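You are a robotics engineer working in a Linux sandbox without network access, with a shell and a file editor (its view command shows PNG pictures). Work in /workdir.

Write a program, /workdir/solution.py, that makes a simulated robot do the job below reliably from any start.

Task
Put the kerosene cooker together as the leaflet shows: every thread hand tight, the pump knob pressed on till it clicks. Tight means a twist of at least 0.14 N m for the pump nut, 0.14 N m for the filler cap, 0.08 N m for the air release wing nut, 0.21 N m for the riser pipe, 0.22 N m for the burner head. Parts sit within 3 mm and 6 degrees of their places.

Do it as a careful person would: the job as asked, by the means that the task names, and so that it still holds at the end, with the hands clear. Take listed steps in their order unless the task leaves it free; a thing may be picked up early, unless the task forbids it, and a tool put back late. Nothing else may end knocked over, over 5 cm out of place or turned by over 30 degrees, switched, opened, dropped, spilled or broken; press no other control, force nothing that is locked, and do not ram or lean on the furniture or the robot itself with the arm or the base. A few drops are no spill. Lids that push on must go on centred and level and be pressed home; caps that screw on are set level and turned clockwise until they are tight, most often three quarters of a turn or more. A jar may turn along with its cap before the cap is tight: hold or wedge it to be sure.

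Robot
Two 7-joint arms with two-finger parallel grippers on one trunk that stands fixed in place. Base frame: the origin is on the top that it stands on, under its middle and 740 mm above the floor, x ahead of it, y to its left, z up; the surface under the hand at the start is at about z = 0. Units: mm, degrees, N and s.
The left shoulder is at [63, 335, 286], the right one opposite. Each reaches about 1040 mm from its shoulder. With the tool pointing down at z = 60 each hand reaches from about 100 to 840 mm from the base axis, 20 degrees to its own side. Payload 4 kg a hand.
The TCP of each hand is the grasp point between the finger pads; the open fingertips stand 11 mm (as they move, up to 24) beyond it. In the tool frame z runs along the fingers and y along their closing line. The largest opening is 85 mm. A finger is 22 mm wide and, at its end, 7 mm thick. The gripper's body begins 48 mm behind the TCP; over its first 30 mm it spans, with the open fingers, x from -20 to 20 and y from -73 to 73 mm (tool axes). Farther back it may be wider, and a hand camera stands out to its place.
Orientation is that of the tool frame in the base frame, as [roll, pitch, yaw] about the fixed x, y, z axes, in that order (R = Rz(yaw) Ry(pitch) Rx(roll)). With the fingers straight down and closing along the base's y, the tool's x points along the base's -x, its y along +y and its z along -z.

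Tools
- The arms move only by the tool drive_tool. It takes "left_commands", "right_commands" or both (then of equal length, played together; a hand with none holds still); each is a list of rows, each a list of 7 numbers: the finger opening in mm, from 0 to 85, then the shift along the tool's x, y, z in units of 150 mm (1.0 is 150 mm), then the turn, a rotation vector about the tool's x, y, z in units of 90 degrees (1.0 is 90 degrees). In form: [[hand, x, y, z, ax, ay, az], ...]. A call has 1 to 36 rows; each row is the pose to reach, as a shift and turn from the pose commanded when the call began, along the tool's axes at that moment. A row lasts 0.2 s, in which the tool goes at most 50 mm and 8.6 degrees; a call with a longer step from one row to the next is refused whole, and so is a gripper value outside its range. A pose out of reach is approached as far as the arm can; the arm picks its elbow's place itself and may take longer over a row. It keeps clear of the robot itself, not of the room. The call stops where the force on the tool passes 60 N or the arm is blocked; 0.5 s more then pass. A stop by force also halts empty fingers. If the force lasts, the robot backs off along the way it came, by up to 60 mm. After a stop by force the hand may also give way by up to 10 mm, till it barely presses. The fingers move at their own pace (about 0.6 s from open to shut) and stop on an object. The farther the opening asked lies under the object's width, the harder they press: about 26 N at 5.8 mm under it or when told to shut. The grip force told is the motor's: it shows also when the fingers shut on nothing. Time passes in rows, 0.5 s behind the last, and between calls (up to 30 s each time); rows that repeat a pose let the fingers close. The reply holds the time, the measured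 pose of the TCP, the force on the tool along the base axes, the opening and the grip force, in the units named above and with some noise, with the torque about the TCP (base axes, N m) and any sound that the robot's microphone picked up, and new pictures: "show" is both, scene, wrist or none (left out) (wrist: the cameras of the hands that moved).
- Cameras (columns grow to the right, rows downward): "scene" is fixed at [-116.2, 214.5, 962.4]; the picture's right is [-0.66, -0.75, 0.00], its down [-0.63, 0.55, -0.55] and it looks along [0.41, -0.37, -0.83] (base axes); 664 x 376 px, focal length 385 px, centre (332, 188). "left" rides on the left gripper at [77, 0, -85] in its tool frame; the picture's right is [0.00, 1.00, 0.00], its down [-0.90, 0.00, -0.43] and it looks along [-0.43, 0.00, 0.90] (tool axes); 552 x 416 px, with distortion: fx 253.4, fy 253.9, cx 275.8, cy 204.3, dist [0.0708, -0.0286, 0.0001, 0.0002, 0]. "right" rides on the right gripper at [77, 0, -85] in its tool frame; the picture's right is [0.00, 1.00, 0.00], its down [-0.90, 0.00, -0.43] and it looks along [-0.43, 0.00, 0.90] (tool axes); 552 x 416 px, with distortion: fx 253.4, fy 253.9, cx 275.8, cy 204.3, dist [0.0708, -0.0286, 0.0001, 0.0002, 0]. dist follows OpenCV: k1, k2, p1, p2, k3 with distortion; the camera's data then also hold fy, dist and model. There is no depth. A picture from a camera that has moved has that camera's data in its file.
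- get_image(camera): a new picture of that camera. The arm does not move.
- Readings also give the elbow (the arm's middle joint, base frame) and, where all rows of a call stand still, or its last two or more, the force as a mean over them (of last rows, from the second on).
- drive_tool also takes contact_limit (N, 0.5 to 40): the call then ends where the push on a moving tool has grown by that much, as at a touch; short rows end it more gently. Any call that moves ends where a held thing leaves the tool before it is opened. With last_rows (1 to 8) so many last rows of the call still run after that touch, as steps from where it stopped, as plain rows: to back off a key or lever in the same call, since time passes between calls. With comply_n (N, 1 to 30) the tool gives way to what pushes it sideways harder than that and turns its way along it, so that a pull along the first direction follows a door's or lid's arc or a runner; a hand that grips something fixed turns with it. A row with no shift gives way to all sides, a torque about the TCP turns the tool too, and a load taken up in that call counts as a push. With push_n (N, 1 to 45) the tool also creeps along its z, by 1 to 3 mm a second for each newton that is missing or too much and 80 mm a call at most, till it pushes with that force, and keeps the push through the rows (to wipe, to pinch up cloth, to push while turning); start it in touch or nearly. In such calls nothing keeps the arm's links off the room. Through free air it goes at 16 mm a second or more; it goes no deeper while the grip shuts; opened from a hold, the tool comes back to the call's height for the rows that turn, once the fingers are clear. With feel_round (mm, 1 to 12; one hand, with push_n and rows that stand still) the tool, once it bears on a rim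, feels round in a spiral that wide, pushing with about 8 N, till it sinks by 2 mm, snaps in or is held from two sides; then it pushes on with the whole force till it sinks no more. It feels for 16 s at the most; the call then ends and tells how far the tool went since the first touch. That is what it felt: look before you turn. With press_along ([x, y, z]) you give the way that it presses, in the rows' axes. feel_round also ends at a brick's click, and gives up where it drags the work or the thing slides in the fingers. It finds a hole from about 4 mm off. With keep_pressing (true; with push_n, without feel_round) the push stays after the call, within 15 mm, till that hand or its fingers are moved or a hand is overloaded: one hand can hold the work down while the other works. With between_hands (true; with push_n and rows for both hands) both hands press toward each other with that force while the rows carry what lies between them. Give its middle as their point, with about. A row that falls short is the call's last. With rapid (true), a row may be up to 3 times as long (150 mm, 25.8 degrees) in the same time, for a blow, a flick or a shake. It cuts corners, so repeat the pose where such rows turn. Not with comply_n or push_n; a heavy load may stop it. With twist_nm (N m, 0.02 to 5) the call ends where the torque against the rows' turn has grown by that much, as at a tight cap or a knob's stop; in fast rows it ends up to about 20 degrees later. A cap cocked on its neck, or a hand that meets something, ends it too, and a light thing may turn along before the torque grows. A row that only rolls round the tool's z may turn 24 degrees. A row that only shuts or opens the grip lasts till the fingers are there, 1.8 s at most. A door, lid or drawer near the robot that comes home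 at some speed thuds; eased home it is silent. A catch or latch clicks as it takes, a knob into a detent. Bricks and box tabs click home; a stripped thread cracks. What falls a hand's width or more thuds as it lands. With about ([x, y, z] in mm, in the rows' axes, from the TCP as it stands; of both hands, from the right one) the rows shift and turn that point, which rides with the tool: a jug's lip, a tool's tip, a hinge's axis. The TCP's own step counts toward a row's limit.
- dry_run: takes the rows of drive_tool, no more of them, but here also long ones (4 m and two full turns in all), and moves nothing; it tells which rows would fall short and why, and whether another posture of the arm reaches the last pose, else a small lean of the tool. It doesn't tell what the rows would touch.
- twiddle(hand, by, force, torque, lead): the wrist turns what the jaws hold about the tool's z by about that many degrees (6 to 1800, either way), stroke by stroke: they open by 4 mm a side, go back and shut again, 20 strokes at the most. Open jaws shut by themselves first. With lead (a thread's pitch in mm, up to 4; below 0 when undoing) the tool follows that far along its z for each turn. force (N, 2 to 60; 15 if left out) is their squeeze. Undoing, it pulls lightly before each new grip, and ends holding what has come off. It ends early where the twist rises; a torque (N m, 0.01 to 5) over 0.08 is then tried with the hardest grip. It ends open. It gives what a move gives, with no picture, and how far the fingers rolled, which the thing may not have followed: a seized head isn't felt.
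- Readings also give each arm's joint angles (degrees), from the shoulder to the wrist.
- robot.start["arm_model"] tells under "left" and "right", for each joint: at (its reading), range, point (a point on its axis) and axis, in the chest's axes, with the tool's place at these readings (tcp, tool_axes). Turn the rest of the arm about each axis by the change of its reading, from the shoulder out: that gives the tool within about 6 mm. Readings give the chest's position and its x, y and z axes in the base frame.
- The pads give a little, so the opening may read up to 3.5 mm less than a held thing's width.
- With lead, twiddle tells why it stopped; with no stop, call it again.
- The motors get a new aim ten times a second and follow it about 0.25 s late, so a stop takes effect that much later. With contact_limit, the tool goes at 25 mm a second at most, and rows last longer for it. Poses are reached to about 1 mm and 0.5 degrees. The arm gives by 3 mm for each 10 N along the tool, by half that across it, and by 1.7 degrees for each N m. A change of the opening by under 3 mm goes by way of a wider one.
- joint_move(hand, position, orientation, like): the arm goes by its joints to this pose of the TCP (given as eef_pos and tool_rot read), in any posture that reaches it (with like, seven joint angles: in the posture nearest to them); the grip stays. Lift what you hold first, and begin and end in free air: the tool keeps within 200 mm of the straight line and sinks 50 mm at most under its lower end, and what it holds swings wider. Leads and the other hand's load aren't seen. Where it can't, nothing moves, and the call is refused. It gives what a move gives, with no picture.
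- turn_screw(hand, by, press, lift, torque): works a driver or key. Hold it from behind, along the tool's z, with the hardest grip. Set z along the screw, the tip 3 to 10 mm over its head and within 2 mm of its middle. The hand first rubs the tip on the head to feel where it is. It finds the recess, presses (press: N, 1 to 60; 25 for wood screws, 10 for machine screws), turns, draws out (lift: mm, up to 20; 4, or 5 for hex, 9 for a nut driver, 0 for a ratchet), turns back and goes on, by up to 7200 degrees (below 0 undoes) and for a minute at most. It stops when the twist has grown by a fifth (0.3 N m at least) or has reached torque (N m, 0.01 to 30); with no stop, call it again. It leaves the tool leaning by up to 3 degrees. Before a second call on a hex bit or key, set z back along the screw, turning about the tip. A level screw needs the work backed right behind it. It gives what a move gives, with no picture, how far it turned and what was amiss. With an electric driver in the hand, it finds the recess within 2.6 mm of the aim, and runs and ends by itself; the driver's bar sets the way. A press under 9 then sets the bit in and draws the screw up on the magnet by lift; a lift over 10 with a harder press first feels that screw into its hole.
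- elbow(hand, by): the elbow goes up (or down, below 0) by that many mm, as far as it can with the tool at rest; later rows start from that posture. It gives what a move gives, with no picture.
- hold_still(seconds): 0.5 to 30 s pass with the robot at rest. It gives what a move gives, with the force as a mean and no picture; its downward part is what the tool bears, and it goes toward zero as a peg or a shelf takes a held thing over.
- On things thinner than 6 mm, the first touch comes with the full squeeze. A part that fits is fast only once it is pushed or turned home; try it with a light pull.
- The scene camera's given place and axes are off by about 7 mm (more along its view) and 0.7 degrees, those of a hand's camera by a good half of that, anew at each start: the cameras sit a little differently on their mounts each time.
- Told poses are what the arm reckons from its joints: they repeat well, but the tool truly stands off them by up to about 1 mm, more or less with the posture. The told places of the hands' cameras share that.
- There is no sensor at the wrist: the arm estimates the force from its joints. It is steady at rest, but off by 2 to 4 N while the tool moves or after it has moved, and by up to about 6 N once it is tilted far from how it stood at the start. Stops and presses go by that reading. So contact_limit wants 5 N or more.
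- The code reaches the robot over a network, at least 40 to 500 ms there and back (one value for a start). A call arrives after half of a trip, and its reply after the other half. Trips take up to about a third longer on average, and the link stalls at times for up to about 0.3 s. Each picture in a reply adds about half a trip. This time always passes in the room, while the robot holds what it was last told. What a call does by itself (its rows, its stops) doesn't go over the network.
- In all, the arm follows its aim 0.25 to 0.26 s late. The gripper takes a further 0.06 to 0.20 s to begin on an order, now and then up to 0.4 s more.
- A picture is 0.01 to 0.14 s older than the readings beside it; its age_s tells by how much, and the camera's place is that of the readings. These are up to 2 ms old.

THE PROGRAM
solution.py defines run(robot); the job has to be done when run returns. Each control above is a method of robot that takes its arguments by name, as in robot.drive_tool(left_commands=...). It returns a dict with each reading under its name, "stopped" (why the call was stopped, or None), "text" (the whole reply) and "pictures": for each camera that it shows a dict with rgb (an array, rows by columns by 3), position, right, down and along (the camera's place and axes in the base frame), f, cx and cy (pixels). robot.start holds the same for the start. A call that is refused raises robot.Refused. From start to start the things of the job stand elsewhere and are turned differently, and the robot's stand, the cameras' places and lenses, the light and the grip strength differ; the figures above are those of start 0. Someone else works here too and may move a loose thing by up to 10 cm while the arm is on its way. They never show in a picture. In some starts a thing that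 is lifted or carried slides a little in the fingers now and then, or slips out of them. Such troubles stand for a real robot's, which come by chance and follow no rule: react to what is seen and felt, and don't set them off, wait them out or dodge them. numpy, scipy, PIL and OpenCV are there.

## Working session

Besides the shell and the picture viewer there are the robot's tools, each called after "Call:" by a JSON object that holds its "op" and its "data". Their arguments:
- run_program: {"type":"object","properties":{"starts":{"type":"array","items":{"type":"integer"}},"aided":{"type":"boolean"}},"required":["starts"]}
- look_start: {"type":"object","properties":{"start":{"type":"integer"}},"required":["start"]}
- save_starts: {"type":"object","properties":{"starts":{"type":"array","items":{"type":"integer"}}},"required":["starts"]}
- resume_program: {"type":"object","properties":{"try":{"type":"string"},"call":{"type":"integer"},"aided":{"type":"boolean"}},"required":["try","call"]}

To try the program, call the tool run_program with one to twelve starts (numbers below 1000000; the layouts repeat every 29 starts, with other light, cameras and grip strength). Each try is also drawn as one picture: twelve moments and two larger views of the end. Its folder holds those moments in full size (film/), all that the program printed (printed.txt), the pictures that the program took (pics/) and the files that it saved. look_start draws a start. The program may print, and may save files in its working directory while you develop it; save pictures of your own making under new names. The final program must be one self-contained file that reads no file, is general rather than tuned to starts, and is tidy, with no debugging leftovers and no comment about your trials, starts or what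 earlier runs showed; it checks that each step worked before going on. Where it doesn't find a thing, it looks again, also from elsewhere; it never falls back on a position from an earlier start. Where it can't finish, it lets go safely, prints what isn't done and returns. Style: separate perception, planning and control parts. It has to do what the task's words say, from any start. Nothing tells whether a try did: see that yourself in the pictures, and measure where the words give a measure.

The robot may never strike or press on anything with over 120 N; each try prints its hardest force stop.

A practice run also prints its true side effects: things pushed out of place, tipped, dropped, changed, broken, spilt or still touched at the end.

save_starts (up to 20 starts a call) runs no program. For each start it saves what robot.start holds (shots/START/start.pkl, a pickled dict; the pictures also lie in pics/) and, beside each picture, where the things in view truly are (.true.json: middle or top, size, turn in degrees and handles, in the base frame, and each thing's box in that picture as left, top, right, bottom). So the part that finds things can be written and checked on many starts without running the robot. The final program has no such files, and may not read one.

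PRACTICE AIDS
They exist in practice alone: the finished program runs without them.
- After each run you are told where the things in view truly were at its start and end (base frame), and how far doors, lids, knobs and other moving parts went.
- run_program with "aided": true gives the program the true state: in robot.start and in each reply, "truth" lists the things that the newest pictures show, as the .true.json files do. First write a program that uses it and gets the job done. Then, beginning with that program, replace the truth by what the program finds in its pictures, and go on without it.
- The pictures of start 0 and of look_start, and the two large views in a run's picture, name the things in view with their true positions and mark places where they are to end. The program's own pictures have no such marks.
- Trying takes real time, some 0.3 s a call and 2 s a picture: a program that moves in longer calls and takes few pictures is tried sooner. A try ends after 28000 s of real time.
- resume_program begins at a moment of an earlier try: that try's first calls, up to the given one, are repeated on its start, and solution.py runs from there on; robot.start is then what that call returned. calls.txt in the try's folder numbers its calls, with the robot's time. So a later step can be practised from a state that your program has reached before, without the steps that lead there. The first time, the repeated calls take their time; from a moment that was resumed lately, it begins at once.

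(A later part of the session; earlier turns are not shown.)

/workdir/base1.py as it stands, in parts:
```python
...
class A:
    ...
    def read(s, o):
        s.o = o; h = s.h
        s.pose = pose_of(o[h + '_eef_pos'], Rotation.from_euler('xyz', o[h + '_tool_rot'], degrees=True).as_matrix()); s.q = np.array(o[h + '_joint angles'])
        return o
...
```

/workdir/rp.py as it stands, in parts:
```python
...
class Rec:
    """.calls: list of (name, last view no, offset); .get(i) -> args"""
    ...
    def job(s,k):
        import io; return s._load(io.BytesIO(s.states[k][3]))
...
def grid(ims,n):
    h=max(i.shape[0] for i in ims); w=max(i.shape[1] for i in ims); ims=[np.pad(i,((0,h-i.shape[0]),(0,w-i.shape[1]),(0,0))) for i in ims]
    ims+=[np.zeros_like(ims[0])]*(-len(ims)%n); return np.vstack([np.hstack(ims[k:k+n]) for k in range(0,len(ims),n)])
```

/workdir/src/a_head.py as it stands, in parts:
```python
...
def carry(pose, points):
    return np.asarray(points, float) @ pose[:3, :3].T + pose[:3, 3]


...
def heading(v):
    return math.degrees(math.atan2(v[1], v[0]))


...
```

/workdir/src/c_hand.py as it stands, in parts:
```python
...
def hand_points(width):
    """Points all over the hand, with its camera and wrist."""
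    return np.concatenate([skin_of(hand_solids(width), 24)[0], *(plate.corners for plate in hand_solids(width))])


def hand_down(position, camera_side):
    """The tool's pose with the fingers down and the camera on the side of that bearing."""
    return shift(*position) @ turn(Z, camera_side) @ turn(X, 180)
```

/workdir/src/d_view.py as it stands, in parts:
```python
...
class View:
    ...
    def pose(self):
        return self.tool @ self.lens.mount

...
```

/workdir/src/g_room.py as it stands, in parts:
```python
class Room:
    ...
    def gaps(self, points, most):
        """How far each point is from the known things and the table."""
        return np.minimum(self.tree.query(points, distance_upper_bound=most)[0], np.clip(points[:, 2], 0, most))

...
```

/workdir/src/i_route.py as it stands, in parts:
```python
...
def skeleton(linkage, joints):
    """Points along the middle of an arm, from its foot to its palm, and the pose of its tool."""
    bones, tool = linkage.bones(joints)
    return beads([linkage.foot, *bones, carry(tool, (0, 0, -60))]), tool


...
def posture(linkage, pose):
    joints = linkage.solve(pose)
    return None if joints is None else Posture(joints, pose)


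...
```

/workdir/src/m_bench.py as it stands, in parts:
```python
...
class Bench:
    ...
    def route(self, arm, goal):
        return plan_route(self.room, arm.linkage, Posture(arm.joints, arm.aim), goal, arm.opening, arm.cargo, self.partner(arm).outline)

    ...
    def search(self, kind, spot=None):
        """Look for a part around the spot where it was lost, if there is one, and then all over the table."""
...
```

```bash
cd /workdir; sed -n '/== pan/,$p' runs/019_start25/log.txt | cut -c1-200 | grep -v "find_cooker\|went" | head -50; for s in 3 4 21 9; do echo -- $s; sed -n '/== pan/,$p' runs/019_start$s/log.txt | cut -c1-200 | grep -v "find_cooker\|went" | head -24; done
```

```text
1909.7 #693 == pan support cpu 220 mem 361 20:08:10
1909.7 #693   plan ('R', np.float64(0.6), 'lean 0', None) 0.3s
1916.8 #697   find_again v167 n support q0.61 n952 [ 405.2 -148.6   10.9] t0.0 moved [-0.6 -0.9 -0.1] [([406.0, -148.0, 11.0], 0)] 0.1s
1919.2 #699   find_again v168 n support q0.56 n2035 [ 405.6 -148.5   11.7] t0.0 moved [0.4 0.2 0.8] [([406.0, -148.0, 11.0], 0)] 0.2s
1922.2 #700   probe 10 False left 0.7 part  [-1.0, -0.5, -1.4]
1924.7 #702   lifted 4.0 22.0 [55.9 -0.  31.7]
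1931.0 #705   find_in_hand v169 q0.09 n1224 d[ 0.1 -0.1 -0. ] r[ 0.  0. -0.] at [ 357.1 -437.3  266.3] [([342.0, -425.0, 222.0], 47)] 2.0s
1937.5 #708   find_in_hand v170 q0.11 n1132 d[ 0.3 -0.1 -0.1] r[ 0.1 -0.  -0. ] at [ 355.4 -450.9  265.1] [([343.0, -449.0, 224.0], 43)] 2.1s
1943.4 #711   find_in_hand v171 q0.19 n1138 d[-1.5  0.2  8.2] r[-0.1 -8.6  0. ] at [ 356.8 -442.4  256.3] [([347.0, -440.0, 226.0], 40)] 2.2s
1948.6 #713   find_in_hand v172 q0.20 n1134 d[ 0.2 -0.2  5.8] r[-0.  -8.5  0. ] at [ 358.3 -442.8  241.3] [([349.0, -440.0, 212.0], 36)] 1.3s
1954.1 #715   probe 6 True left 4.2 part [ 356.7 -442.3  214.3] [-0.5, 0.3, -3.5]
1957.7 #718   find_on_cooker v173 n support q0.15 n1133 [ 357.1 -442.4  227.5] t0.8 d[0.3 0.5 0.5] [([350.0, -441.0, 186.0], 40)] 0.4s
1960.6 #720   find_on_cooker v174 n support q0.16 n1002 [ 356.3 -442.6  227.9] t1.5 d[-0.2  0.1  0.9] [([350.0, -441.0, 186.0], 40)] 0.3s
1965.4 #721 END cpu 235 20:10:29
-- 3
1873.4 #756 == pan support cpu 218 mem 385 20:08:50
1873.4 #756   plan ('R', np.float64(0.6), 'lean 0', None) 0.3s
1881.5 #760   find_again v158 n support q0.63 n842 [417.3 -18.5  11. ] t0.0 moved [0.3 0.3 0. ] [([417.0, -20.0, 11.0], 0)] 0.1s
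1884.0 #762   find_again v159 n support q0.61 n1644 [417.1 -18.5  11.4] t0.0 moved [-0.2  0.   0.3] [([417.0, -20.0, 11.0], 0)] 0.1s
1886.6 #763   probe 10 False left 1.0 part  [-0.3, 1.7, 0.1]
1891.0 #765   lifted 4.0 25.9 [-56.1  -0.   32.3]
1894.8 #767   find_in_hand v160 q0.56 n661 d[1.9 0.  7.9] r[-0.1  9.5 -0. ] at [ 147.  -155.4  256.7] [([147.0, -155.0, 256.0], 9)] 1.2s
1899.7 #770   find_in_hand v161 q0.54 n665 d[-0.  -0.1  0.2] r[-0.   0.1 -0. ] at [ 146.7 -155.2  265. ] [([147.0, -155.0, 264.0], 1)] 1.0s
1903.4 #772   find_in_hand v162 q0.54 n664 d[0.  0.  0.1] r[ 0.   0.1 -0. ] at [ 146.8 -154.9  247. ] [([147.0, -155.0, 246.0], 0)] 1.0s
1908.6 #774   probe 6 True left 7.0 part [ 145.7 -155.2  217.5] [-0.6, 2.7, -3.1]
1911.8 #777   find_on_cooker v163 n support q0.61 n791 [ 146.2 -155.1  227.2] t0.5 d[-0.6 -0.2  0.2] [([146.0, -156.0, 227.0], 0)] 0.3s
1919.4 #779 END cpu 227 20:10:14
-- 4
2084.3 #752 == pan support cpu 380 mem 376 20:11:34
2084.3 #752   plan ('R', np.float64(0.7), 'lean 0', None) 0.3s
2093.6 #757   find_again v164 n support q0.57 n915 [384.4 266.6  11.2] t0.0 moved [-1.1 -1.5  0.2] [([385.0, 268.0, 11.0], 0)] 0.1s
2095.9 #759   find_again v165 n support q0.65 n2094 [384.6 267.   11.8] t0.0 moved [0.2 0.5 0.7] [([385.0, 268.0, 11.0], 0)] 0.2s
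2098.7 #760   probe 10 False left 0.8 part  [0.8, 1.0, -0.3]
2103.0 #762   lifted 4.1 34.2 [55.8 -0.  31.9]
2106.8 #764   find_in_hand v166 q0.63 n1096 d[ 0.5 -0.1  0.3] r[ 0.1 -0.2 -0. ] at [403.6  30.8 264.2] [([404.0, 31.0, 264.0], 0)] 1.9s
2111.4 #766   find_in_hand v167 q0.63 n1095 d[-0.   0.1  0.1] r[ 0.  -0.2 -0. ] at [404.1  30.2 247. ] [([405.0, 30.0, 247.0], 0)] 1.8s
2117.4 #768   probe 6 True left 6.9 part [403.8  30.3 216.9] [0.3, -0.1, -0.4]
2120.8 #771   find_on_cooker v168 n support q0.67 n1148 [403.5  30.1 227.7] t0.1 d[-0.1  0.1  0.7] [([405.0, 31.0, 227.0], 0)] 0.4s
2124.9 #772 END cpu 388 20:12:42
-- 21
1266.4 #493 == pan support cpu 135 mem 388 19:52:36
1266.4 #493   plan ('R', np.float64(1.7), 'lean 0', None) 0.1s
1274.9 #496   find_again v102 n support q0.66 n974 [750.6  -2.3  11.2] t0.0 moved [-0.4  0.5  0.2] [([751.0, -2.0, 11.0], 0)] 0.1s
1277.5 #498   find_again v103 n support q0.66 n2045 [750.9  -2.3  12. ] t0.0 moved [ 0.3 -0.   0.8] [([751.0, -2.0, 11.0], 0)] 0.2s
1280.5 #499   probe 10 False left 0.8 part  [1.4, 0.9, 0.3]
1284.6 #501   lifted 3.9 30.5 [55.5 -0.  32.1]
1297.5 #506   find_in_hand v104 q0.64 n1099 d[-0.8 -0.1  5.2] r[-0.1 -5.2  0. ] at [479.1  96.  260.1] [([479.0, 96.0, 259.0], 5)] 1.5s
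1302.1 #508   find_in_hand v105 q0.65 n1097 d[-0.  -0.1 -0. ] r[-0.1 -0.   0. ] at [478.9  95.8 246.6] [([479.0, 96.0, 246.0], 0)] 1.6s
1308.3 #510   probe 6 True left 6.9 part [479.3  95.4 217.4] [-0.6, -0.3, -1.8]
1312.4 #513   find_on_cooker v106 n support q0.62 n1105 [479.6  95.4 227.8] t0.5 d[ 0.5 -0.1  0.7] [([479.0, 96.0, 227.0], 0)] 0.3s
1316.3 #514 END cpu 142 19:54:04
-- 9
1811.9 #635 == pan support cpu 199 mem 407 20:06:47
1811.9 #635   plan ('L', np.float64(1.0), 'lean 0', None) 0.2s
1829.3 #639   find_again v125 n support q0.64 n938 [343.3 163.6  11.1] t0.0 moved [-0.2 -0.7  0.1] [([344.0, 164.0, 11.0], 0)] 0.1s
1832.6 #641   find_again v126 n support q0.63 n2070 [343.8 163.9  12.1] t0.0 moved [0.4 0.3 1. ] [([344.0, 164.0, 11.0], 0)] 0.2s
1836.0 #642   probe 10 False left 0.8 part  [1.5, 0.4, 1.4]
1839.0 #644   lifted 4.0 21.3 [55.4 -0.  31.6]
1848.5 #647   find_in_hand v127 q0.09 n1145 d[-0.1 -0.1  0. ] r[-0. -0.  0.] at [ 421.5 -197.1  272.4] [([424.0, -130.0, 216.0], 90)] 2.1s
1853.9 #649   find_in_hand v128 q0.12 n1225 d[-0.1  0.  -0. ] r[-0.  0. -0.] at [ 419.  -199.2  269.3] [([426.0, -130.0, 213.0], 90)] 2.2s
1859.8 #651   find_in_hand v129 q0.10 n1215 d[-0.1 -0.   0. ] r[ 0.  0. -0.] at [ 418.8 -198.2  245.1] [([435.0, -126.0, 190.0], 90)] 2.2s
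1882.5 #652 STOPPED left stopped (left hand): the held thing left the tool; the commanded pose is now the measured one [372.5 -79.7 320.4] [-2.1, 2.2, 0.3]
1882.5 #652 SETBACK it slipped out of the fingers [ 421.6 -142.9  265.4] call<swing<follow<travel<align<insert<mount
1882.5 #652 SEARCH pan support [ 421.6 -142.9  265.4]
1904.1 #658   large n support q0.26 n1131 [ 289.7 -100.6   11. ] t0.0 1.0s
1920.4 #663   large n support q0.22 n2115 [303.2 -90.   11. ] t0.0 1.4s
1967.1 #671   large n support q0.21 n2767 [301.8 -89.3  11. ] t0.0 1.8s
2057.5 #693 SETBACK the right arm has no free way None travel<view_from<explore<search<recover
2057.5 #693 SETBACK the right arm has no free way None travel<view_from<explore<search<recover
2119.4 #706   large n support q0.21 n2725 [301.7 -89.5  11. ] t0.0 1.6s
2119.4 #706   plan ('L', np.float64(0.8), 'lean 0', None) 0.1s
2142.8 #711   find_again v152 n support q0.15 n988 [288.2 -93.5  11. ] t0.0 moved [-1.5  7.1  0. ] [([288.0, -87.0, 48.0], 21)] 0.1s
2142.8 #711 SETBACK it isn't where it was seen [ 289.7 -100.6   11. ] confirm<take
2142.8 #711 SEARCH pan support [ 289.7 -100.6   11. ]
2160.8 #718   large n support q0.23 n1106 [298.6 -93.1  11. ] t0.0 0.8s
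2186.6 #722   large n support q0.22 n2303 [298.1 -93.6  11. ] t0.0 0.9s
```

```bash
cd /workdir; grep -h "find_on_cooker" runs/019_start*/log.txt | awk '{print $5,$6,$7}' | sed 's/ q/ /' | awk '{k=$1" "$2; a[$1 $2 ~ /^0/ ? $1 : $1$2]=a[$1 $2 ~ /^0/ ? $1 : $1$2]" "$0}; END{}' ; python - <<'EOF'
import re,glob,collections
d=collections.defaultdict(list)
for f in sorted(glob.glob('/workdir/runs/019_start*/log.txt')):
    s=f.split('start')[1].split('/')[0]
    for l in open(f):
        m=re.search(r'find_on_cooker v(\d+) (.*) q([\d.]+) n(\d+) .* t([\d.]+) d\[(.*?)\]',l)
        if m:
            dd=[float(x) for x in m[6].split()]
            d[m[2]].append(f'{s}:{m[3]}'+(f'(dz{dd[2]:.0f})' if abs(dd[2])>1.5 else '')+(f'(t{m[5]})' if float(m[5])>3 else ''))
for k,v in d.items(): print(k,' '.join(v))
EOF
```

```text
re washer 0:0.62 1:0.55 16:0.60 21:0.53 25:0.53 3:0.59 4:0.61 7:0.59 9:0.55
p plunger 0:0.31 1:0.35 16:0.56 21:0.32 25:0.45 3:0.51 4:0.41 7:0.45 9:0.47
 wing nut 0:0.45 16:0.52 21:0.54 25:0.39 3:0.64 4:0.25 4:0.28 7:0.60 9:0.54
iller cap 0:0.57 16:0.55 21:0.54 25:0.70 3:0.69 4:0.69 7:0.61 9:0.58
pump nut 0:0.53 16:0.50 21:0.55 25:0.50 3:0.28 4:0.61 7:0.56 9:0.47
pump knob 0:0.57 16:0.41 21:0.61 25:0.57 3:0.63 4:0.69 7:0.50 9:0.63
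iser pipe 0:0.58 16:0.47 21:0.47 25:0.47 3:0.56 4:0.55 7:0.55 9:0.54
ming dish 0:0.44 16:0.46 21:0.56 25:0.49 3:0.62 4:0.68 7:0.52 9:0.48
rner head 0:0.60 16:0.51 21:0.63 25:0.66 3:0.56 4:0.71 7:0.67 9:0.64
urner cap 0:0.64 0:0.59 21:0.61 21:0.63 25:0.52 25:0.55 3:0.64 3:0.53 4:0.66 4:0.65 9:0.68 9:0.57
ooker leg 0:0.54 0:0.57 0:0.48 0:0.40 21:0.64 21:0.49 21:0.39 21:0.45 25:0.44 25:0.43 25:0.49 25:0.53 3:0.61 3:0.49 3:0.43 3:0.58 4:0.55 4:0.51 4:0.52 4:0.55 9:0.57 9:0.60 9:0.68 9:0.51
n support 21:0.62 25:0.15 25:0.16 3:0.61 4:0.67
```

```bash
cd /workdir; cat > tk.py <<'EOF'
# track when things really moved, from the truth in the recorded views
exec(open('rp.py').read())
R=Rec(sys.argv[1]); names=sys.argv[2].split(','); last={}
for no in sorted(R.raw):
    for t in R.raw[no][6] or []:
        for n in names:
            if n in t['name']:
                c=np.array(t['centre']+[t['yaw'] if 'tank' in n else 0,t['tilt']],float)
                if n not in last or np.abs(c-last[n]).max()>2.5: print(no,'%.0f'%R.raw[no][7],t['name'],c); last[n]=c
EOF
python tk.py 019_start9 tank,knob; python tk.py 019_start4 tank; python tk.py 019_start3 tank;python tk.py 019_start0 tank | head -5; sed -n '/== cooker leg/,/== pan/p' runs/019_start9/log.txt | cut -c1-200 | grep -v "find_cooker\|went" | grep -A45 "slipped" | head -90
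```

```text
0 2 cooker tank [ 414. -119.   57.  -87.    0.]
0 2 pump knob [ 380. -609.   13.    0.    0.]
38 397 cooker tank [ 414. -116.   57.  -89.    0.]
44 610 cooker tank [ 411. -117.   57.  -91.    0.]
60 928 pump knob [ 411. -171.  196.    0.    0.]
61 931 pump knob [ 411. -172.  178.    0.    0.]
62 943 pump knob [ 411. -171.  162.    0.    0.]
68 1172 cooker tank [ 421. -197.   57.  -92.    0.]
68 1172 pump knob [ 275. -426.   23.    0.  135.]
0 2 cooker tank [404.  20.  57. 166.   0.]
46 430 cooker tank [406.  29.  57. 164.   0.]
0 2 cooker tank [ 151. -162.   57.  -11.    0.]
39 572 cooker tank [ 146. -157.   57.  -17.    0.]
0 2 cooker tank [ 322. -141.   57. -102.    0.]
53 660 cooker tank [ 316. -138.   57. -108.    0.]
148 1806 cooker tank [ 315. -135.   57. -110.    0.]
159 1952 cooker tank [ 318. -133.   57. -109.    0.]
178 2160 cooker tank [ 317. -133.   60. -110.    2.]
1571.8 #555 SETBACK it slipped out of the fingers [318.3 -36.6 341.2] call<swing<follow<travel<align<insert<mount
1571.8 #555 SEARCH cooker leg [318.3 -36.6 341.2]
1591.2 #560   large od holder q0.66 n173 [118.8 115.9  20. ] t0.0 0.3s
1591.2 #560   rods ['ooker leg q0.00 n0 [137.7  13.6 105.5] t0.0', 'ooker leg q0.00 n0 [128.3  64.8 105.5] t0.0', 'ooker leg q0.00 n0 [118.8 115.9 105.5] t0.0', 'ooker leg q0.47 n59 [107.9 166.2 105.5
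1591.2 #560   lying ooker leg q0.61 n153 [476.3 -96.5   6.4] t89.9 0.9s
1591.2 #560   plan ('R', np.float64(18.2), 'lean 75', None) 1.7s
1604.4 #564   find_again v104 ooker leg q0.70 n131 [ 473.2 -101.6    6.4] t88.8 moved [-3.1 -5.1  0. ] [([100.0, 219.0, 106.0], 0), ([109.0, 168.0, 106.0], 0), ([486.0, -268.0, 130.0], 0), ([473.0, -1
1604.4 #564   plan ('R', np.float64(16.2), 'lean 75', None) 2.4s
1611.1 #567   find_again v105 ooker leg q0.73 n262 [ 473.2 -101.4    6.4] t87.5 moved [-0.   0.2  0. ] [([100.0, 219.0, 106.0], 0), ([109.0, 168.0, 106.0], 0), ([486.0, -268.0, 130.0], 0), ([473.0, -1
1614.3 #569   find_again v106 ooker leg q0.74 n417 [ 473.1 -101.3    6.1] t89.1 moved [-0.   0.1 -0.3] [([100.0, 219.0, 106.0], 0), ([109.0, 168.0, 106.0], 0), ([486.0, -268.0, 130.0], 0), ([473.0, -1
1617.8 #570   probe 10 False left 0.3 part  [2.7, 0.3, 0.5]
1622.8 #572   lifted 12.0 17.2 [162.7  -0.   65.6]
1638.5 #577   find_in_hand v107 q0.91 n139 d[-9.4 -0.2 22.6] r[ 0.1 -7.1 -0. ] at [ 499.4 -138.9  201.6] [([100.0, 219.0, 106.0], 0), ([109.0, 168.0, 106.0], 0), ([486.0, -268.0, 130.0], 0), ([497.0, 
1642.0 #579   find_in_hand v108 q0.89 n139 d[-0. -0.  0.] r[ 0. -0. -0.] at [ 493.2 -134.8  182.4] [([100.0, 219.0, 106.0], 0), ([109.0, 168.0, 106.0], 0), ([486.0, -268.0, 130.0], 0), ([490.0, -132.0
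1650.1 #581   probe 6 True left 7.9 part [ 493.3 -134.7   32.1] [3.7, 1.4, 0.7]
1654.1 #584   find_on_cooker v109 ooker leg q0.60 n153 [ 493.2 -132.1  129.9] t0.4 d[0.5 0.5 0.2] [([100.0, 219.0, 106.0], 0), ([109.0, 168.0, 106.0], 0), ([486.0, -268.0, 130.0], 0), ([491.0, -131.0,
1654.1 #584 == cooker leg cpu 183 mem 407 20:03:09
1654.1 #584   plan ('R', np.float64(0.9), 'lean 0', None) 0.8s
1663.0 #587   find_again v110 ooker leg q0.60 n107 [108.8 166.6 105.5] t0.4 moved [ 0.8  0.4 -0. ] [([100.0, 219.0, 106.0], 0), ([109.0, 168.0, 106.0], 0), ([486.0, -268.0, 130.0], 0), ([491.0, -131.0
1666.1 #589   find_again v111 ooker leg q0.69 n238 [108.4 166.3 105.5] t0.5 moved [-0.3 -0.3 -0. ] [([100.0, 219.0, 106.0], 0), ([109.0, 168.0, 106.0], 0), ([486.0, -268.0, 130.0], 0), ([491.0, -131.0
1669.5 #590   probe 10 False left 0.5 part  [1.5, 1.7, -0.8]
1674.4 #592   lifted 12.0 16.4 [ -0.7  -0.  179.2]
1679.4 #594   find_in_hand v112 q0.83 n129 d[ 0.1 -0.7  0.6] r[0.2 0.  0. ] at [ 354.6 -126.3  199.2] [([100.0, 219.0, 106.0], 0), ([356.0, -125.0, 200.0], 1), ([486.0, -268.0, 130.0], 0), ([491.0, -1
1683.2 #596   find_in_hand v113 q0.83 n130 d[ 0.  -0.  -0.1] r[ 0.  0. -0.] at [ 354.4 -127.   181.5] [([100.0, 219.0, 106.0], 0), ([356.0, -126.0, 182.0], 1), ([486.0, -268.0, 130.0], 0), ([491.0, -1
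1692.1 #598   probe 6 True left 4.7 part [ 353.9 -126.5   29.5] [0.5, 1.8, 0.1]
1696.2 #601   find_on_cooker v114 ooker leg q0.68 n123 [ 354.1 -126.6  129.3] t0.2 d[-0.2 -0.  -0.3] [([100.0, 219.0, 106.0], 0), ([354.0, -126.0, 130.0], 0), ([486.0, -268.0, 130.0], 0), ([491.0, -13
1696.2 #601 == cooker leg cpu 188 mem 407 20:04:18
1696.2 #601   plan ('R', np.float64(0.6), 'lean 0', None) 1.4s
1706.1 #605   find_again v115 ooker leg q0.18 n107 [139.8  22.3 105.1] t5.0 moved [ 2.1  8.6 -0.4] [([100.0, 219.0, 106.0], 0), ([354.0, -126.0, 130.0], 0), ([486.0, -268.0, 130.0], 0), ([491.0, -131.
1706.1 #605 SETBACK it isn't where it was seen [137.7  13.6 105.5] confirm<take
1706.1 #605 SEARCH cooker leg [137.7  13.6 105.5]
1729.2 #613   large od holder q0.58 n492 [117.2 117.1  20. ] t0.0 0.4s
1729.2 #613   rods ['ooker leg q0.00 n0 [135.6  14.7 105.5] t0.0', 'ooker leg q0.45 n94 [ 99.4 220.8 105.5] t0.7']
1729.2 #613   lying ooker leg q0.22 n224 [  3.7 -28.5   6. ] t90.0 0.8s
1755.9 #617   large od holder q0.55 n722 [118.5 117.2  20. ] t0.0 0.5s
1755.9 #617   rods ['ooker leg q0.42 n184 [100.  220.4 105.5] t0.2']
1755.9 #617   lying ooker leg q0.16 n413 [6.8 1.9 6.4] t89.5 0.6s
1755.9 #617   plan ('L', np.float64(3.1), 'lean 16', None) 0.8s
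1770.8 #620   find_again v120 ooker leg q0.43 n110 [100.3 219.8 105.5] t0.4 moved [ 0.3 -0.6 -0. ] [([100.0, 219.0, 106.0], 0), ([354.0, -126.0, 130.0], 0), ([486.0, -268.0, 130.0], 0), ([491.0, -131.
1773.9 #622   find_again v121 ooker leg q0.45 n244 [100.2 220.  105.5] t0.5 moved [-0.   0.2 -0. ] [([100.0, 219.0, 106.0], 0), ([354.0, -126.0, 130.0], 0), ([486.0, -268.0, 130.0], 0), ([491.0, -131.
1777.3 #623   probe 10 False left 0.7 part  [1.1, 2.5, -0.1]
1780.6 #625   lifted 12.0 16.9 [ 47.1  -0.  174.9]
1795.1 #628   find_in_hand v122 q0.62 n147 d[ 0.  -0.  -0.1] r[ 0.  0. -0.] at [ 348.9 -263.7  199.8] [([348.0, -263.0, 200.0], 0), ([354.0, -126.0, 130.0], 0), ([486.0, -268.0, 130.0], 0), ([491.0, -
1799.0 #630   find_in_hand v123 q0.65 n147 d[ 0.1  0.  -0.2] r[ 0.  0. -0.] at [ 348.6 -263.   181.8] [([348.0, -262.0, 181.0], 0), ([354.0, -126.0, 130.0], 0), ([486.0, -268.0, 130.0], 0), ([491.0, -
1807.5 #632   probe 6 True left 6.2 part [ 348.5 -264.    30.3] [2.0, 3.4, 0.2]
1811.9 #635   find_on_cooker v124 ooker leg q0.51 n128 [ 349.  -264.   129.2] t0.2 d[-0.2 -0.3 -0.3] [([349.0, -263.0, 130.0], 0), ([354.0, -126.0, 130.0], 0), ([486.0, -268.0, 130.0], 0), ([491.0, -1
```

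```bash
cd /workdir; sed -n '/== pump knob/,/== priming/p' runs/019_start9/log.txt | cut -c1-210
```

```text
 892.7 #300 == pump knob cpu 103 mem 309 19:41:37
 892.7 #300   plan ('R', np.float64(1.0), 'lean 0', None) 0.6s
 900.2 #303   went right [ 380.2 -609.1  152.6] 2 tres 19.0 [-40.  26.   2. 104.  -1.  50.  -3.]
 901.4 #304   find_again v58 pump knob q0.65 n76 [ 379.5 -609.3   12.5] t0.0 moved [-0.8 -0.2 -0. ] [([380.0, -609.0, 13.0], 0)] 0.1s
 904.5 #306   find_again v59 pump knob q0.67 n186 [ 379.5 -609.4   12.4] t0.0 moved [ 0.  -0.1 -0.1] [([380.0, -609.0, 13.0], 0)] 0.2s
 907.9 #307   probe 10 False left 0.4 part  [3.6, -2.1, 2.2]
 911.7 #309   lifted 25.6 23.6 [ 0.2 -0.  32.8]
 920.9 #311   went left [272.1 117.8 335. ] 2 tres 0.0 [ 49.  -1.   4. 103.  -0.  78.   0.]
 926.8 #313   went right [ 410.9 -171.7  215.8] 2 tres 0.0 [ 22.  16.  -3. 105.   1.  58.   4.]
 928.0 #314   find_in_hand v60 q0.62 n102 d[0.1 0.1 0.1] r[-0. -0.  0.] at [ 411.1 -171.2  195.4] [([411.0, -171.0, 196.0], 0)] 0.3s
 928.0 #314   find_cooker v60 q0.57 n636 d[-0.1 -0.1 -0. ] at [ 411.6 -117.7   -0. ] -90.4 [([412.0, -117.0, 57.0], 0, -91.0)] 0.2s
 931.4 #316   find_in_hand v61 q0.63 n102 d[0. 0. 0.] r[ 0. -0. -0.] at [ 411.5 -171.8  177.7] [([411.0, -172.0, 178.0], 0)] 0.3s
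 931.4 #316   find_cooker v61 q0.56 n623 d[ 0.2  0.1 -0. ] at [ 411.7 -117.6   -0. ] -90.4 [([412.0, -117.0, 57.0], 0, -91.0)] 0.2s
 936.0 #318 HEARD snap
 936.0 #318   probe 6 True left 5.5 part [ 411.5 -171.4  149.1] [1.2, -1.3, 1.0]
 938.2 #319   probe 18 True left 15.0 part [ 412.4 -171.4  148. ] [1.8, 1.2, -0.4]
 942.6 #322   find_cooker v62 q0.57 n579 d[ 0.1 -0.4  0. ] at [ 411.8 -118.     0. ] -90.5 [([412.0, -117.0, 57.0], 0, -91.0)] 0.2s
 942.6 #322   find_on_cooker v62 pump knob q0.63 n108 [ 411.1 -172.   161.5] t0.3 d[-0.4  0.   0. ] [([411.0, -171.0, 162.0], 0)] 0.1s
 942.6 #322 == riser pipe cpu 107 mem 309 19:42:44
 942.6 #322   plan ('R', np.float64(3.9), 'lean 0', None) 1.5s
 949.9 #324   went right [ 360.8 -537.5  154.5] 1 tres 0.0 [-34.  19.   2. 114.  -1.  46.   6.]
 951.1 #325   find_again v63 iser pipe q0.69 n139 [ 360.4 -537.3   39.5] t0.0 moved [-0.4  0.1  0. ] [([361.0, -537.0, 40.0], 0)] 0.1s
 954.3 #327   find_again v64 iser pipe q0.68 n350 [ 360.6 -537.4   39.5] t0.0 moved [ 0.3 -0.  -0. ] [([361.0, -537.0, 40.0], 0)] 0.2s
 957.6 #328   probe 10 False left 0.9 part  [0.7, 2.1, -0.8]
 960.8 #330   lifted 27.9 19.5 [ 0.7 -0.  27. ]
 963.3 #331   went left [319.8 179.9 335. ] 1 tres 0.0 [ 41.  -2.  12. 103.   0.  78.   0.]
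 972.0 #333   went right [ 412.2 -118.5  146. ] 2 tres 0.0 [ 29.  25.  -3. 107.   1.  48.  97.]
 973.1 #334   find_in_hand v65 q0.67 n211 d[-0.   0.   2.2] r[-0. -0.  0.] at [ 411.6 -117.8  148.5] [([412.0, -118.0, 148.0], 0)] 0.4s
 973.1 #334   find_cooker v65 q0.53 n686 d[ 0.   0.6 -0. ] at [ 411.8 -117.4   -0. ] -90.5 [([412.0, -117.0, 57.0], 0, -91.0)] 0.3s
 976.8 #336   find_in_hand v66 q0.66 n211 d[ 0. -0. -0.] r[-0. -0. -0.] at [ 412.  -117.3  132.5] [([412.0, -117.0, 132.0], 1)] 0.4s
 976.8 #336   find_cooker v66 q0.51 n693 d[0.1 0.2 0. ] at [ 411.9 -117.2   -0. ] -90.4 [([412.0, -117.0, 57.0], 0, -91.0)] 0.2s
 980.5 #338   probe 6 True left 10.5 part [ 412.  -117.2   93.8] [1.1, 1.7, -0.3]
 985.6 #340   stroke 90/1080  twist -0.12 [ 411.4 -118.1  122.3] [21.  22.4]
 992.6 #343   stroke 180/1080  twist -0.01 [ 411.9 -117.2  118.3] [21.4 22.8]
 999.4 #346   stroke 270/1080  twist -0.13 [ 411.4 -117.8  118.3] [21.3 23.2]
1006.2 #349   stroke 360/1080  twist -0.06 [ 411.5 -117.6  117.8] [21.5 23. ]
1013.9 #352   stroke 450/1080  twist -0.22 [ 411.7 -117.6  117.5] [21.2 23.3]
1021.3 #355   stroke 540/1080  twist -0.11 [ 412.1 -117.3  116.8] [21.6 23.4]
1028.8 #358   stroke 630/1080  twist -0.02 [ 411.6 -117.7  116.6] [21.4 23.4]
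1035.7 #361   stroke 720/1080  twist -0.16 [ 411.5 -117.4  115.9] [21.6 22.7]
1043.3 #364   stroke 810/1080  twist -0.15 [ 411.5 -117.6  115.9] [21.7 23. ]
1050.4 #367   stroke 900/1080  twist -0.07 [ 411.5 -117.5  115.6] [21.3 22.8]
1058.8 #370   stroke 990/1080  twist -0.05 [ 411.3 -117.6  115.2] [-20.9  -5.5]
1067.1 #373   stroke 1080/1080  twist 0.08 [ 411.3 -117.6  114.2] [-65.4 -38.1]
1077.4 #376   stroke 1170/1080  twist 0.23 [ 411.6 -117.4  114.3] [-82.8 -49.4]
1088.1 #379   stroke 1260/1080  twist 0.04 [ 411.8 -117.4  114.5] [-84.5 -50.6]
1098.6 #382   stroke 1350/1080  twist 0.12 [ 411.7 -117.1  114.1] [-86.1 -51.4]
1109.1 #385   stroke 1440/1080  twist -0.01 [ 411.7 -117.6  114.2] [-87.7 -51.9]
1118.8 #388   stroke 1530/1080  twist 0.11 [ 412.  -117.2  114.1] [-89.3 -52.7]
1129.5 #391   stroke 1620/1080  twist -0.21 [ 412.1 -117.3  114.3] [-91.  -53.7]
1139.1 #394   stroke 1710/1080  twist -0.03 [ 412.  -117.4  114.1] [-92.4 -54.5]
1148.3 #397   stroke 1800/1080  twist 0.09 [ 411.5 -117.7  114.2] [-90.4 -53.7]
1153.5 #399   probe 7 True left 15.0 part [ 411.3 -117.2   89.1] [-0.5, 0.2, 2.2]
1160.1 #403   find_cooker v67 q0.54 n649 d[-0.1 -0.3  0. ] at [ 411.8 -117.5    0. ] -90.6 [([411.0, -117.0, 57.0], 0, -91.0)] 0.2s
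1160.1 #403   find_on_cooker v67 iser pipe q0.54 n210 [ 411.8 -117.2  120.5] t0.5 d[-0.2  0.1 -0. ] [([411.0, -117.0, 120.0], 0)] 0.1s
1160.1 #403 == priming dish cpu 113 mem 309 19:49:10
```

```bash
cd /workdir; sed -n '/== priming/,/== burner head/p' runs/019_start9/log.txt | cut -c1-210 | head -20; sed -n '402,412p' runs/019_start9/calls.txt | cut -c1-330; python - <<'EOF'
exec(open('rp.py').read())
R=Rec('019_start9')
for no in (67,68,69,70):
    print(no,[(t['name'][-6:],t['centre']) for t in R.raw[no][6] if t['name'] in('cooker tank','pump knob','priming dish')])
cv2.imwrite('tmp/a.png',grid([cv2.imdecode(np.frombuffer(R.raw[no][3]['rgb'],np.uint8),1)[...,::-1] for no in (67,68,69,70)],2))
EOF
```

```text
1160.1 #403 == priming dish cpu 113 mem 309 19:49:10
1160.1 #403   plan ('L', np.float64(1.7), 'lean 0', None) 0.5s
1168.0 #405 HEARD pop, thud
1168.0 #405   went right [ 357.  -627.1  335. ] 1 tres 0.0 [-46.  15.  -0.  84.  -0.  81.   0.]
1170.6 #406   went left [ 192.3 -121.2  142. ] 1 tres 0.0 [72. 32. -2. 96.  1. 52.  0.]
1171.7 #407   find_again v68 ming dish q0.63 n226 [ 191.8 -120.9    6.2] t0.0 moved [-0.6  0.3  0. ] [([192.0, -121.0, 7.0], 0)] 0.1s
1174.8 #409   find_again v69 ming dish q0.64 n543 [ 192.  -120.9    6.2] t0.0 moved [ 0.2 -0.  -0. ] [([192.0, -121.0, 7.0], 0)] 0.3s
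1178.5 #410   probe 10 False left 0.5 part  [1.7, 0.3, -0.5]
1182.1 #412   lifted 51.7 23.3 [-0.4 -0.  22.2]
1187.6 #414   went left [ 412.  -117.8  199.2] 2 tres 0.0 [52. 40.  0. 68. -0. 71. 10.]
1188.7 #415   find_in_hand v70 q0.56 n328 d[-0.2 -0.  -0.2] r[ 0. -0.  0.] at [ 411.5 -117.2  183.6] [([412.0, -117.0, 184.0], 1)] 0.5s
1188.7 #415   find_cooker v70 q0.55 n576 d[  8.7 -80.3  -0. ] at [ 420.5 -197.8    0. ] -91.8 [([421.0, -197.0, 57.0], 0, -92.0)] 12.6s
1206.5 #417   went left [ 420.7 -198.4  198.9] 2 tres 0.0 [55. 51. -1. 46.  1. 82.  6.]
1207.7 #418   find_in_hand v71 q0.53 n329 d[ 0.1  0.  -0. ] r[ 0. -0. -0.] at [ 420.6 -198.3  183.5] [([421.0, -198.0, 184.0], 1)] 0.5s
1207.7 #418   find_cooker v71 q0.47 n606 d[-0.2 -0.1 -0. ] at [ 420.3 -197.9   -0. ] -91.8 [([421.0, -197.0, 57.0], 0, -92.0)] 0.3s
1211.4 #420   find_in_hand v72 q0.50 n329 d[ 0. -0. -0.] r[0. 0. 0.] at [ 420.  -197.5  165.3] [([420.0, -197.0, 166.0], 1)] 0.5s
1211.4 #420   find_cooker v72 q0.46 n578 d[0.4 0.1 0. ] at [ 420.6 -197.8    0. ] -91.7 [([421.0, -197.0, 57.0], 0, -92.0)] 0.3s
1216.8 #422   probe 6 True left 6.0 part [ 420.7 -197.7  139. ] [1.2, 2.0, -0.5]
1221.3 #425   find_cooker v73 q0.50 n640 d[-0.1  0.3 -0. ] at [ 420.5 -197.5   -0. ] -91.8 [([421.0, -197.0, 57.0], 0, -92.0)] 0.3s
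1221.3 #425   find_on_cooker v73 ming dish q0.48 n299 [ 420.8 -197.4  144.8] t0.3 d[ 0.3  0.1 -0.5] [([421.0, -198.0, 145.0], 0)] 0.1s
402 1160.1 s drive_tool
403 1162.7 s drive_tool
404 1168.0 s joint_move
405 1170.6 s joint_move
406 1171.7 s drive_tool
407 1173.7 s drive_tool
408 1174.8 s drive_tool
409 1178.5 s drive_tool
410 1180.3 s drive_tool
411 1182.1 s drive_tool
412 1185.7 s joint_move
67 [('r tank', [411.0, -117.0, 57.0]), ('g dish', [192.0, -121.0, 7.0]), ('p knob', [410.0, -172.0, 162.0])]
68 [('r tank', [421.0, -197.0, 57.0]), ('g dish', [192.0, -121.0, 7.0]), ('p knob', [275.0, -426.0, 23.0])]
69 [('r tank', [421.0, -197.0, 57.0]), ('g dish', [192.0, -121.0, 7.0]), ('p knob', [275.0, -426.0, 23.0])]
70 [('r tank', [421.0, -197.0, 57.0]), ('g dish', [412.0, -117.0, 184.0]), ('p knob', [275.0, -426.0, 23.0])]
```

View /workdir/tmp/a.png

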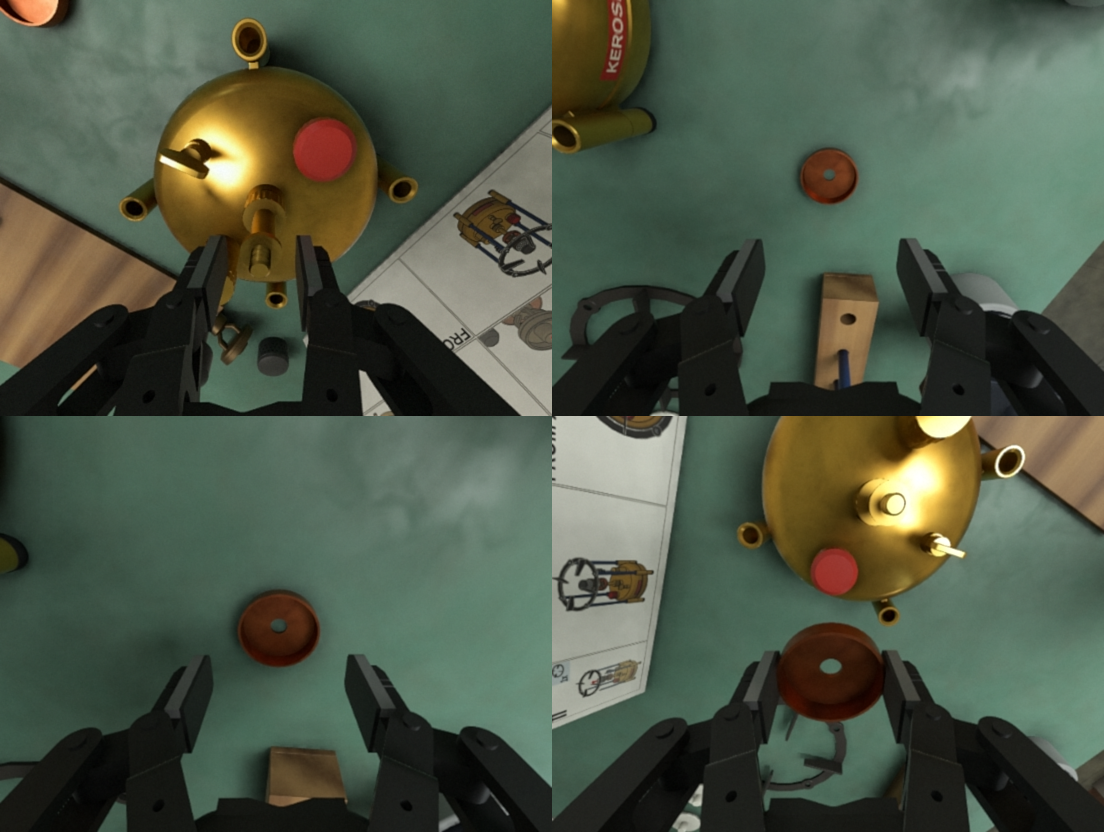

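```bash
cd /workdir; python - <<'EOF'
exec(open('rp.py').read())
R=Rec('019_start9'); job=R.job(7); b=job.bench; arm=b.arms[1]
print(arm.joints, arm.aim[:3,3], arm.opening, arm.pose[:3,3])
goal=posture(arm.linkage,hand_down([357,-627.1,335],heading(np.array([357,-627.1,0])-arm.linkage.foot)))
print(goal.joints)
r=b.route(arm,goal); print(r.blocked,[p.pose[:3,3] for p in r.postures])
for j in np.linspace(arm.joints,goal.joints,41)[:12]:
    line,tool=skeleton(arm.linkage,j); print(tool[:3,3],tool[:3,2], b.room.gaps(carry(tool,hand_points(arm.opening)),99).min())
print([ (t.kind.name,t.middle) for t in b.fitted])
EOF
grep -h "HEARD\|STOPPED" runs/019_start*/log.txt | cut -c1-160 | sed 's/^ *[0-9.]* #[0-9]* //' | cut -c1-90 | sort | uniq -c | sort -rn | head -30
```

```text
[-14.   52.8 -81.9 104.3  54.4  75.   47.2] [ 411.8 -117.2  159.8] 34.2 [ 411.8 -117.2  159.8]
[-45.    15.04  -0.    83.68   0.    81.28  -0.  ]
False [array([ 357. , -627.1,  335. ])]
[ 421.84 -109.35  149.49] [-0.  0. -1.] 1.377496472438413
[ 426.61 -124.68  147.68] [-0.02 -0.02 -1.  ] 0.8399611852207826
[ 430.97 -140.04  146.35] [-0.03 -0.05 -1.  ] 0.9240724850479128
[ 434.92 -155.42  145.5 ] [-0.04 -0.07 -1.  ] 0.5512977738372477
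[ 438.45 -170.77  145.12] [-0.06 -0.09 -0.99] 0.9033863621952719
[ 441.58 -186.08  145.17] [-0.07 -0.11 -0.99] 0.9498494707199847
[ 444.31 -201.31  145.65] [-0.09 -0.12 -0.99] 4.548384520134865
[ 446.65 -216.45  146.54] [-0.1  -0.13 -0.99] 16.177407440022805
[ 448.6  -231.48  147.82] [-0.12 -0.15 -0.98] 28.262761902144227
[ 450.18 -246.38  149.48] [-0.13 -0.15 -0.98] 40.52331020652144
[ 451.4  -261.13  151.5 ] [-0.15 -0.16 -0.98] 49.784108492525185
[ 452.26 -275.72  153.86] [-0.16 -0.17 -0.97] 52.748757547965724
[('fibre washer', array([ 411.33, -117.84,   87.63])), ('pump plunger', array([ 411.03, -171.3 ,  118.09])), ('air release wing nut', array([ 355.84, -116.81,  100.1 ])), ('filler cap', array([412.47, -63.06,  94.75])), ('pump nut', array([ 411.2 , -171.19,  111.95])), ('pump knob', array([ 410.92, -171.4 ,  161.55])), ('riser pipe', array([ 411.79, -117.2 ,  120.52]))]
      8 HEARD snap
      2 STOPPED right stopped (right hand): the held thing left the tool; the commanded pose is no
      2 STOPPED left stopped (left hand): the held thing left the tool; the commanded pose is now 
      1 STOPPED right stopped in row 2 (right hand): it sank and bears again, or is held from two 
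      1 STOPPED right stopped (left hand): the held thing left the tool; the commanded pose is now
      1 STOPPED left stopped in row 5 (left hand): the held thing left the tool; the commanded pos
      1 STOPPED left stopped in row 2 (left hand): it sank and bears again, or is held from two si
      1 STOPPED left stopped in row 1 (left hand): the held thing left the tool; the commanded pos
      1 HEARD thud
      1 HEARD pop, thud
```

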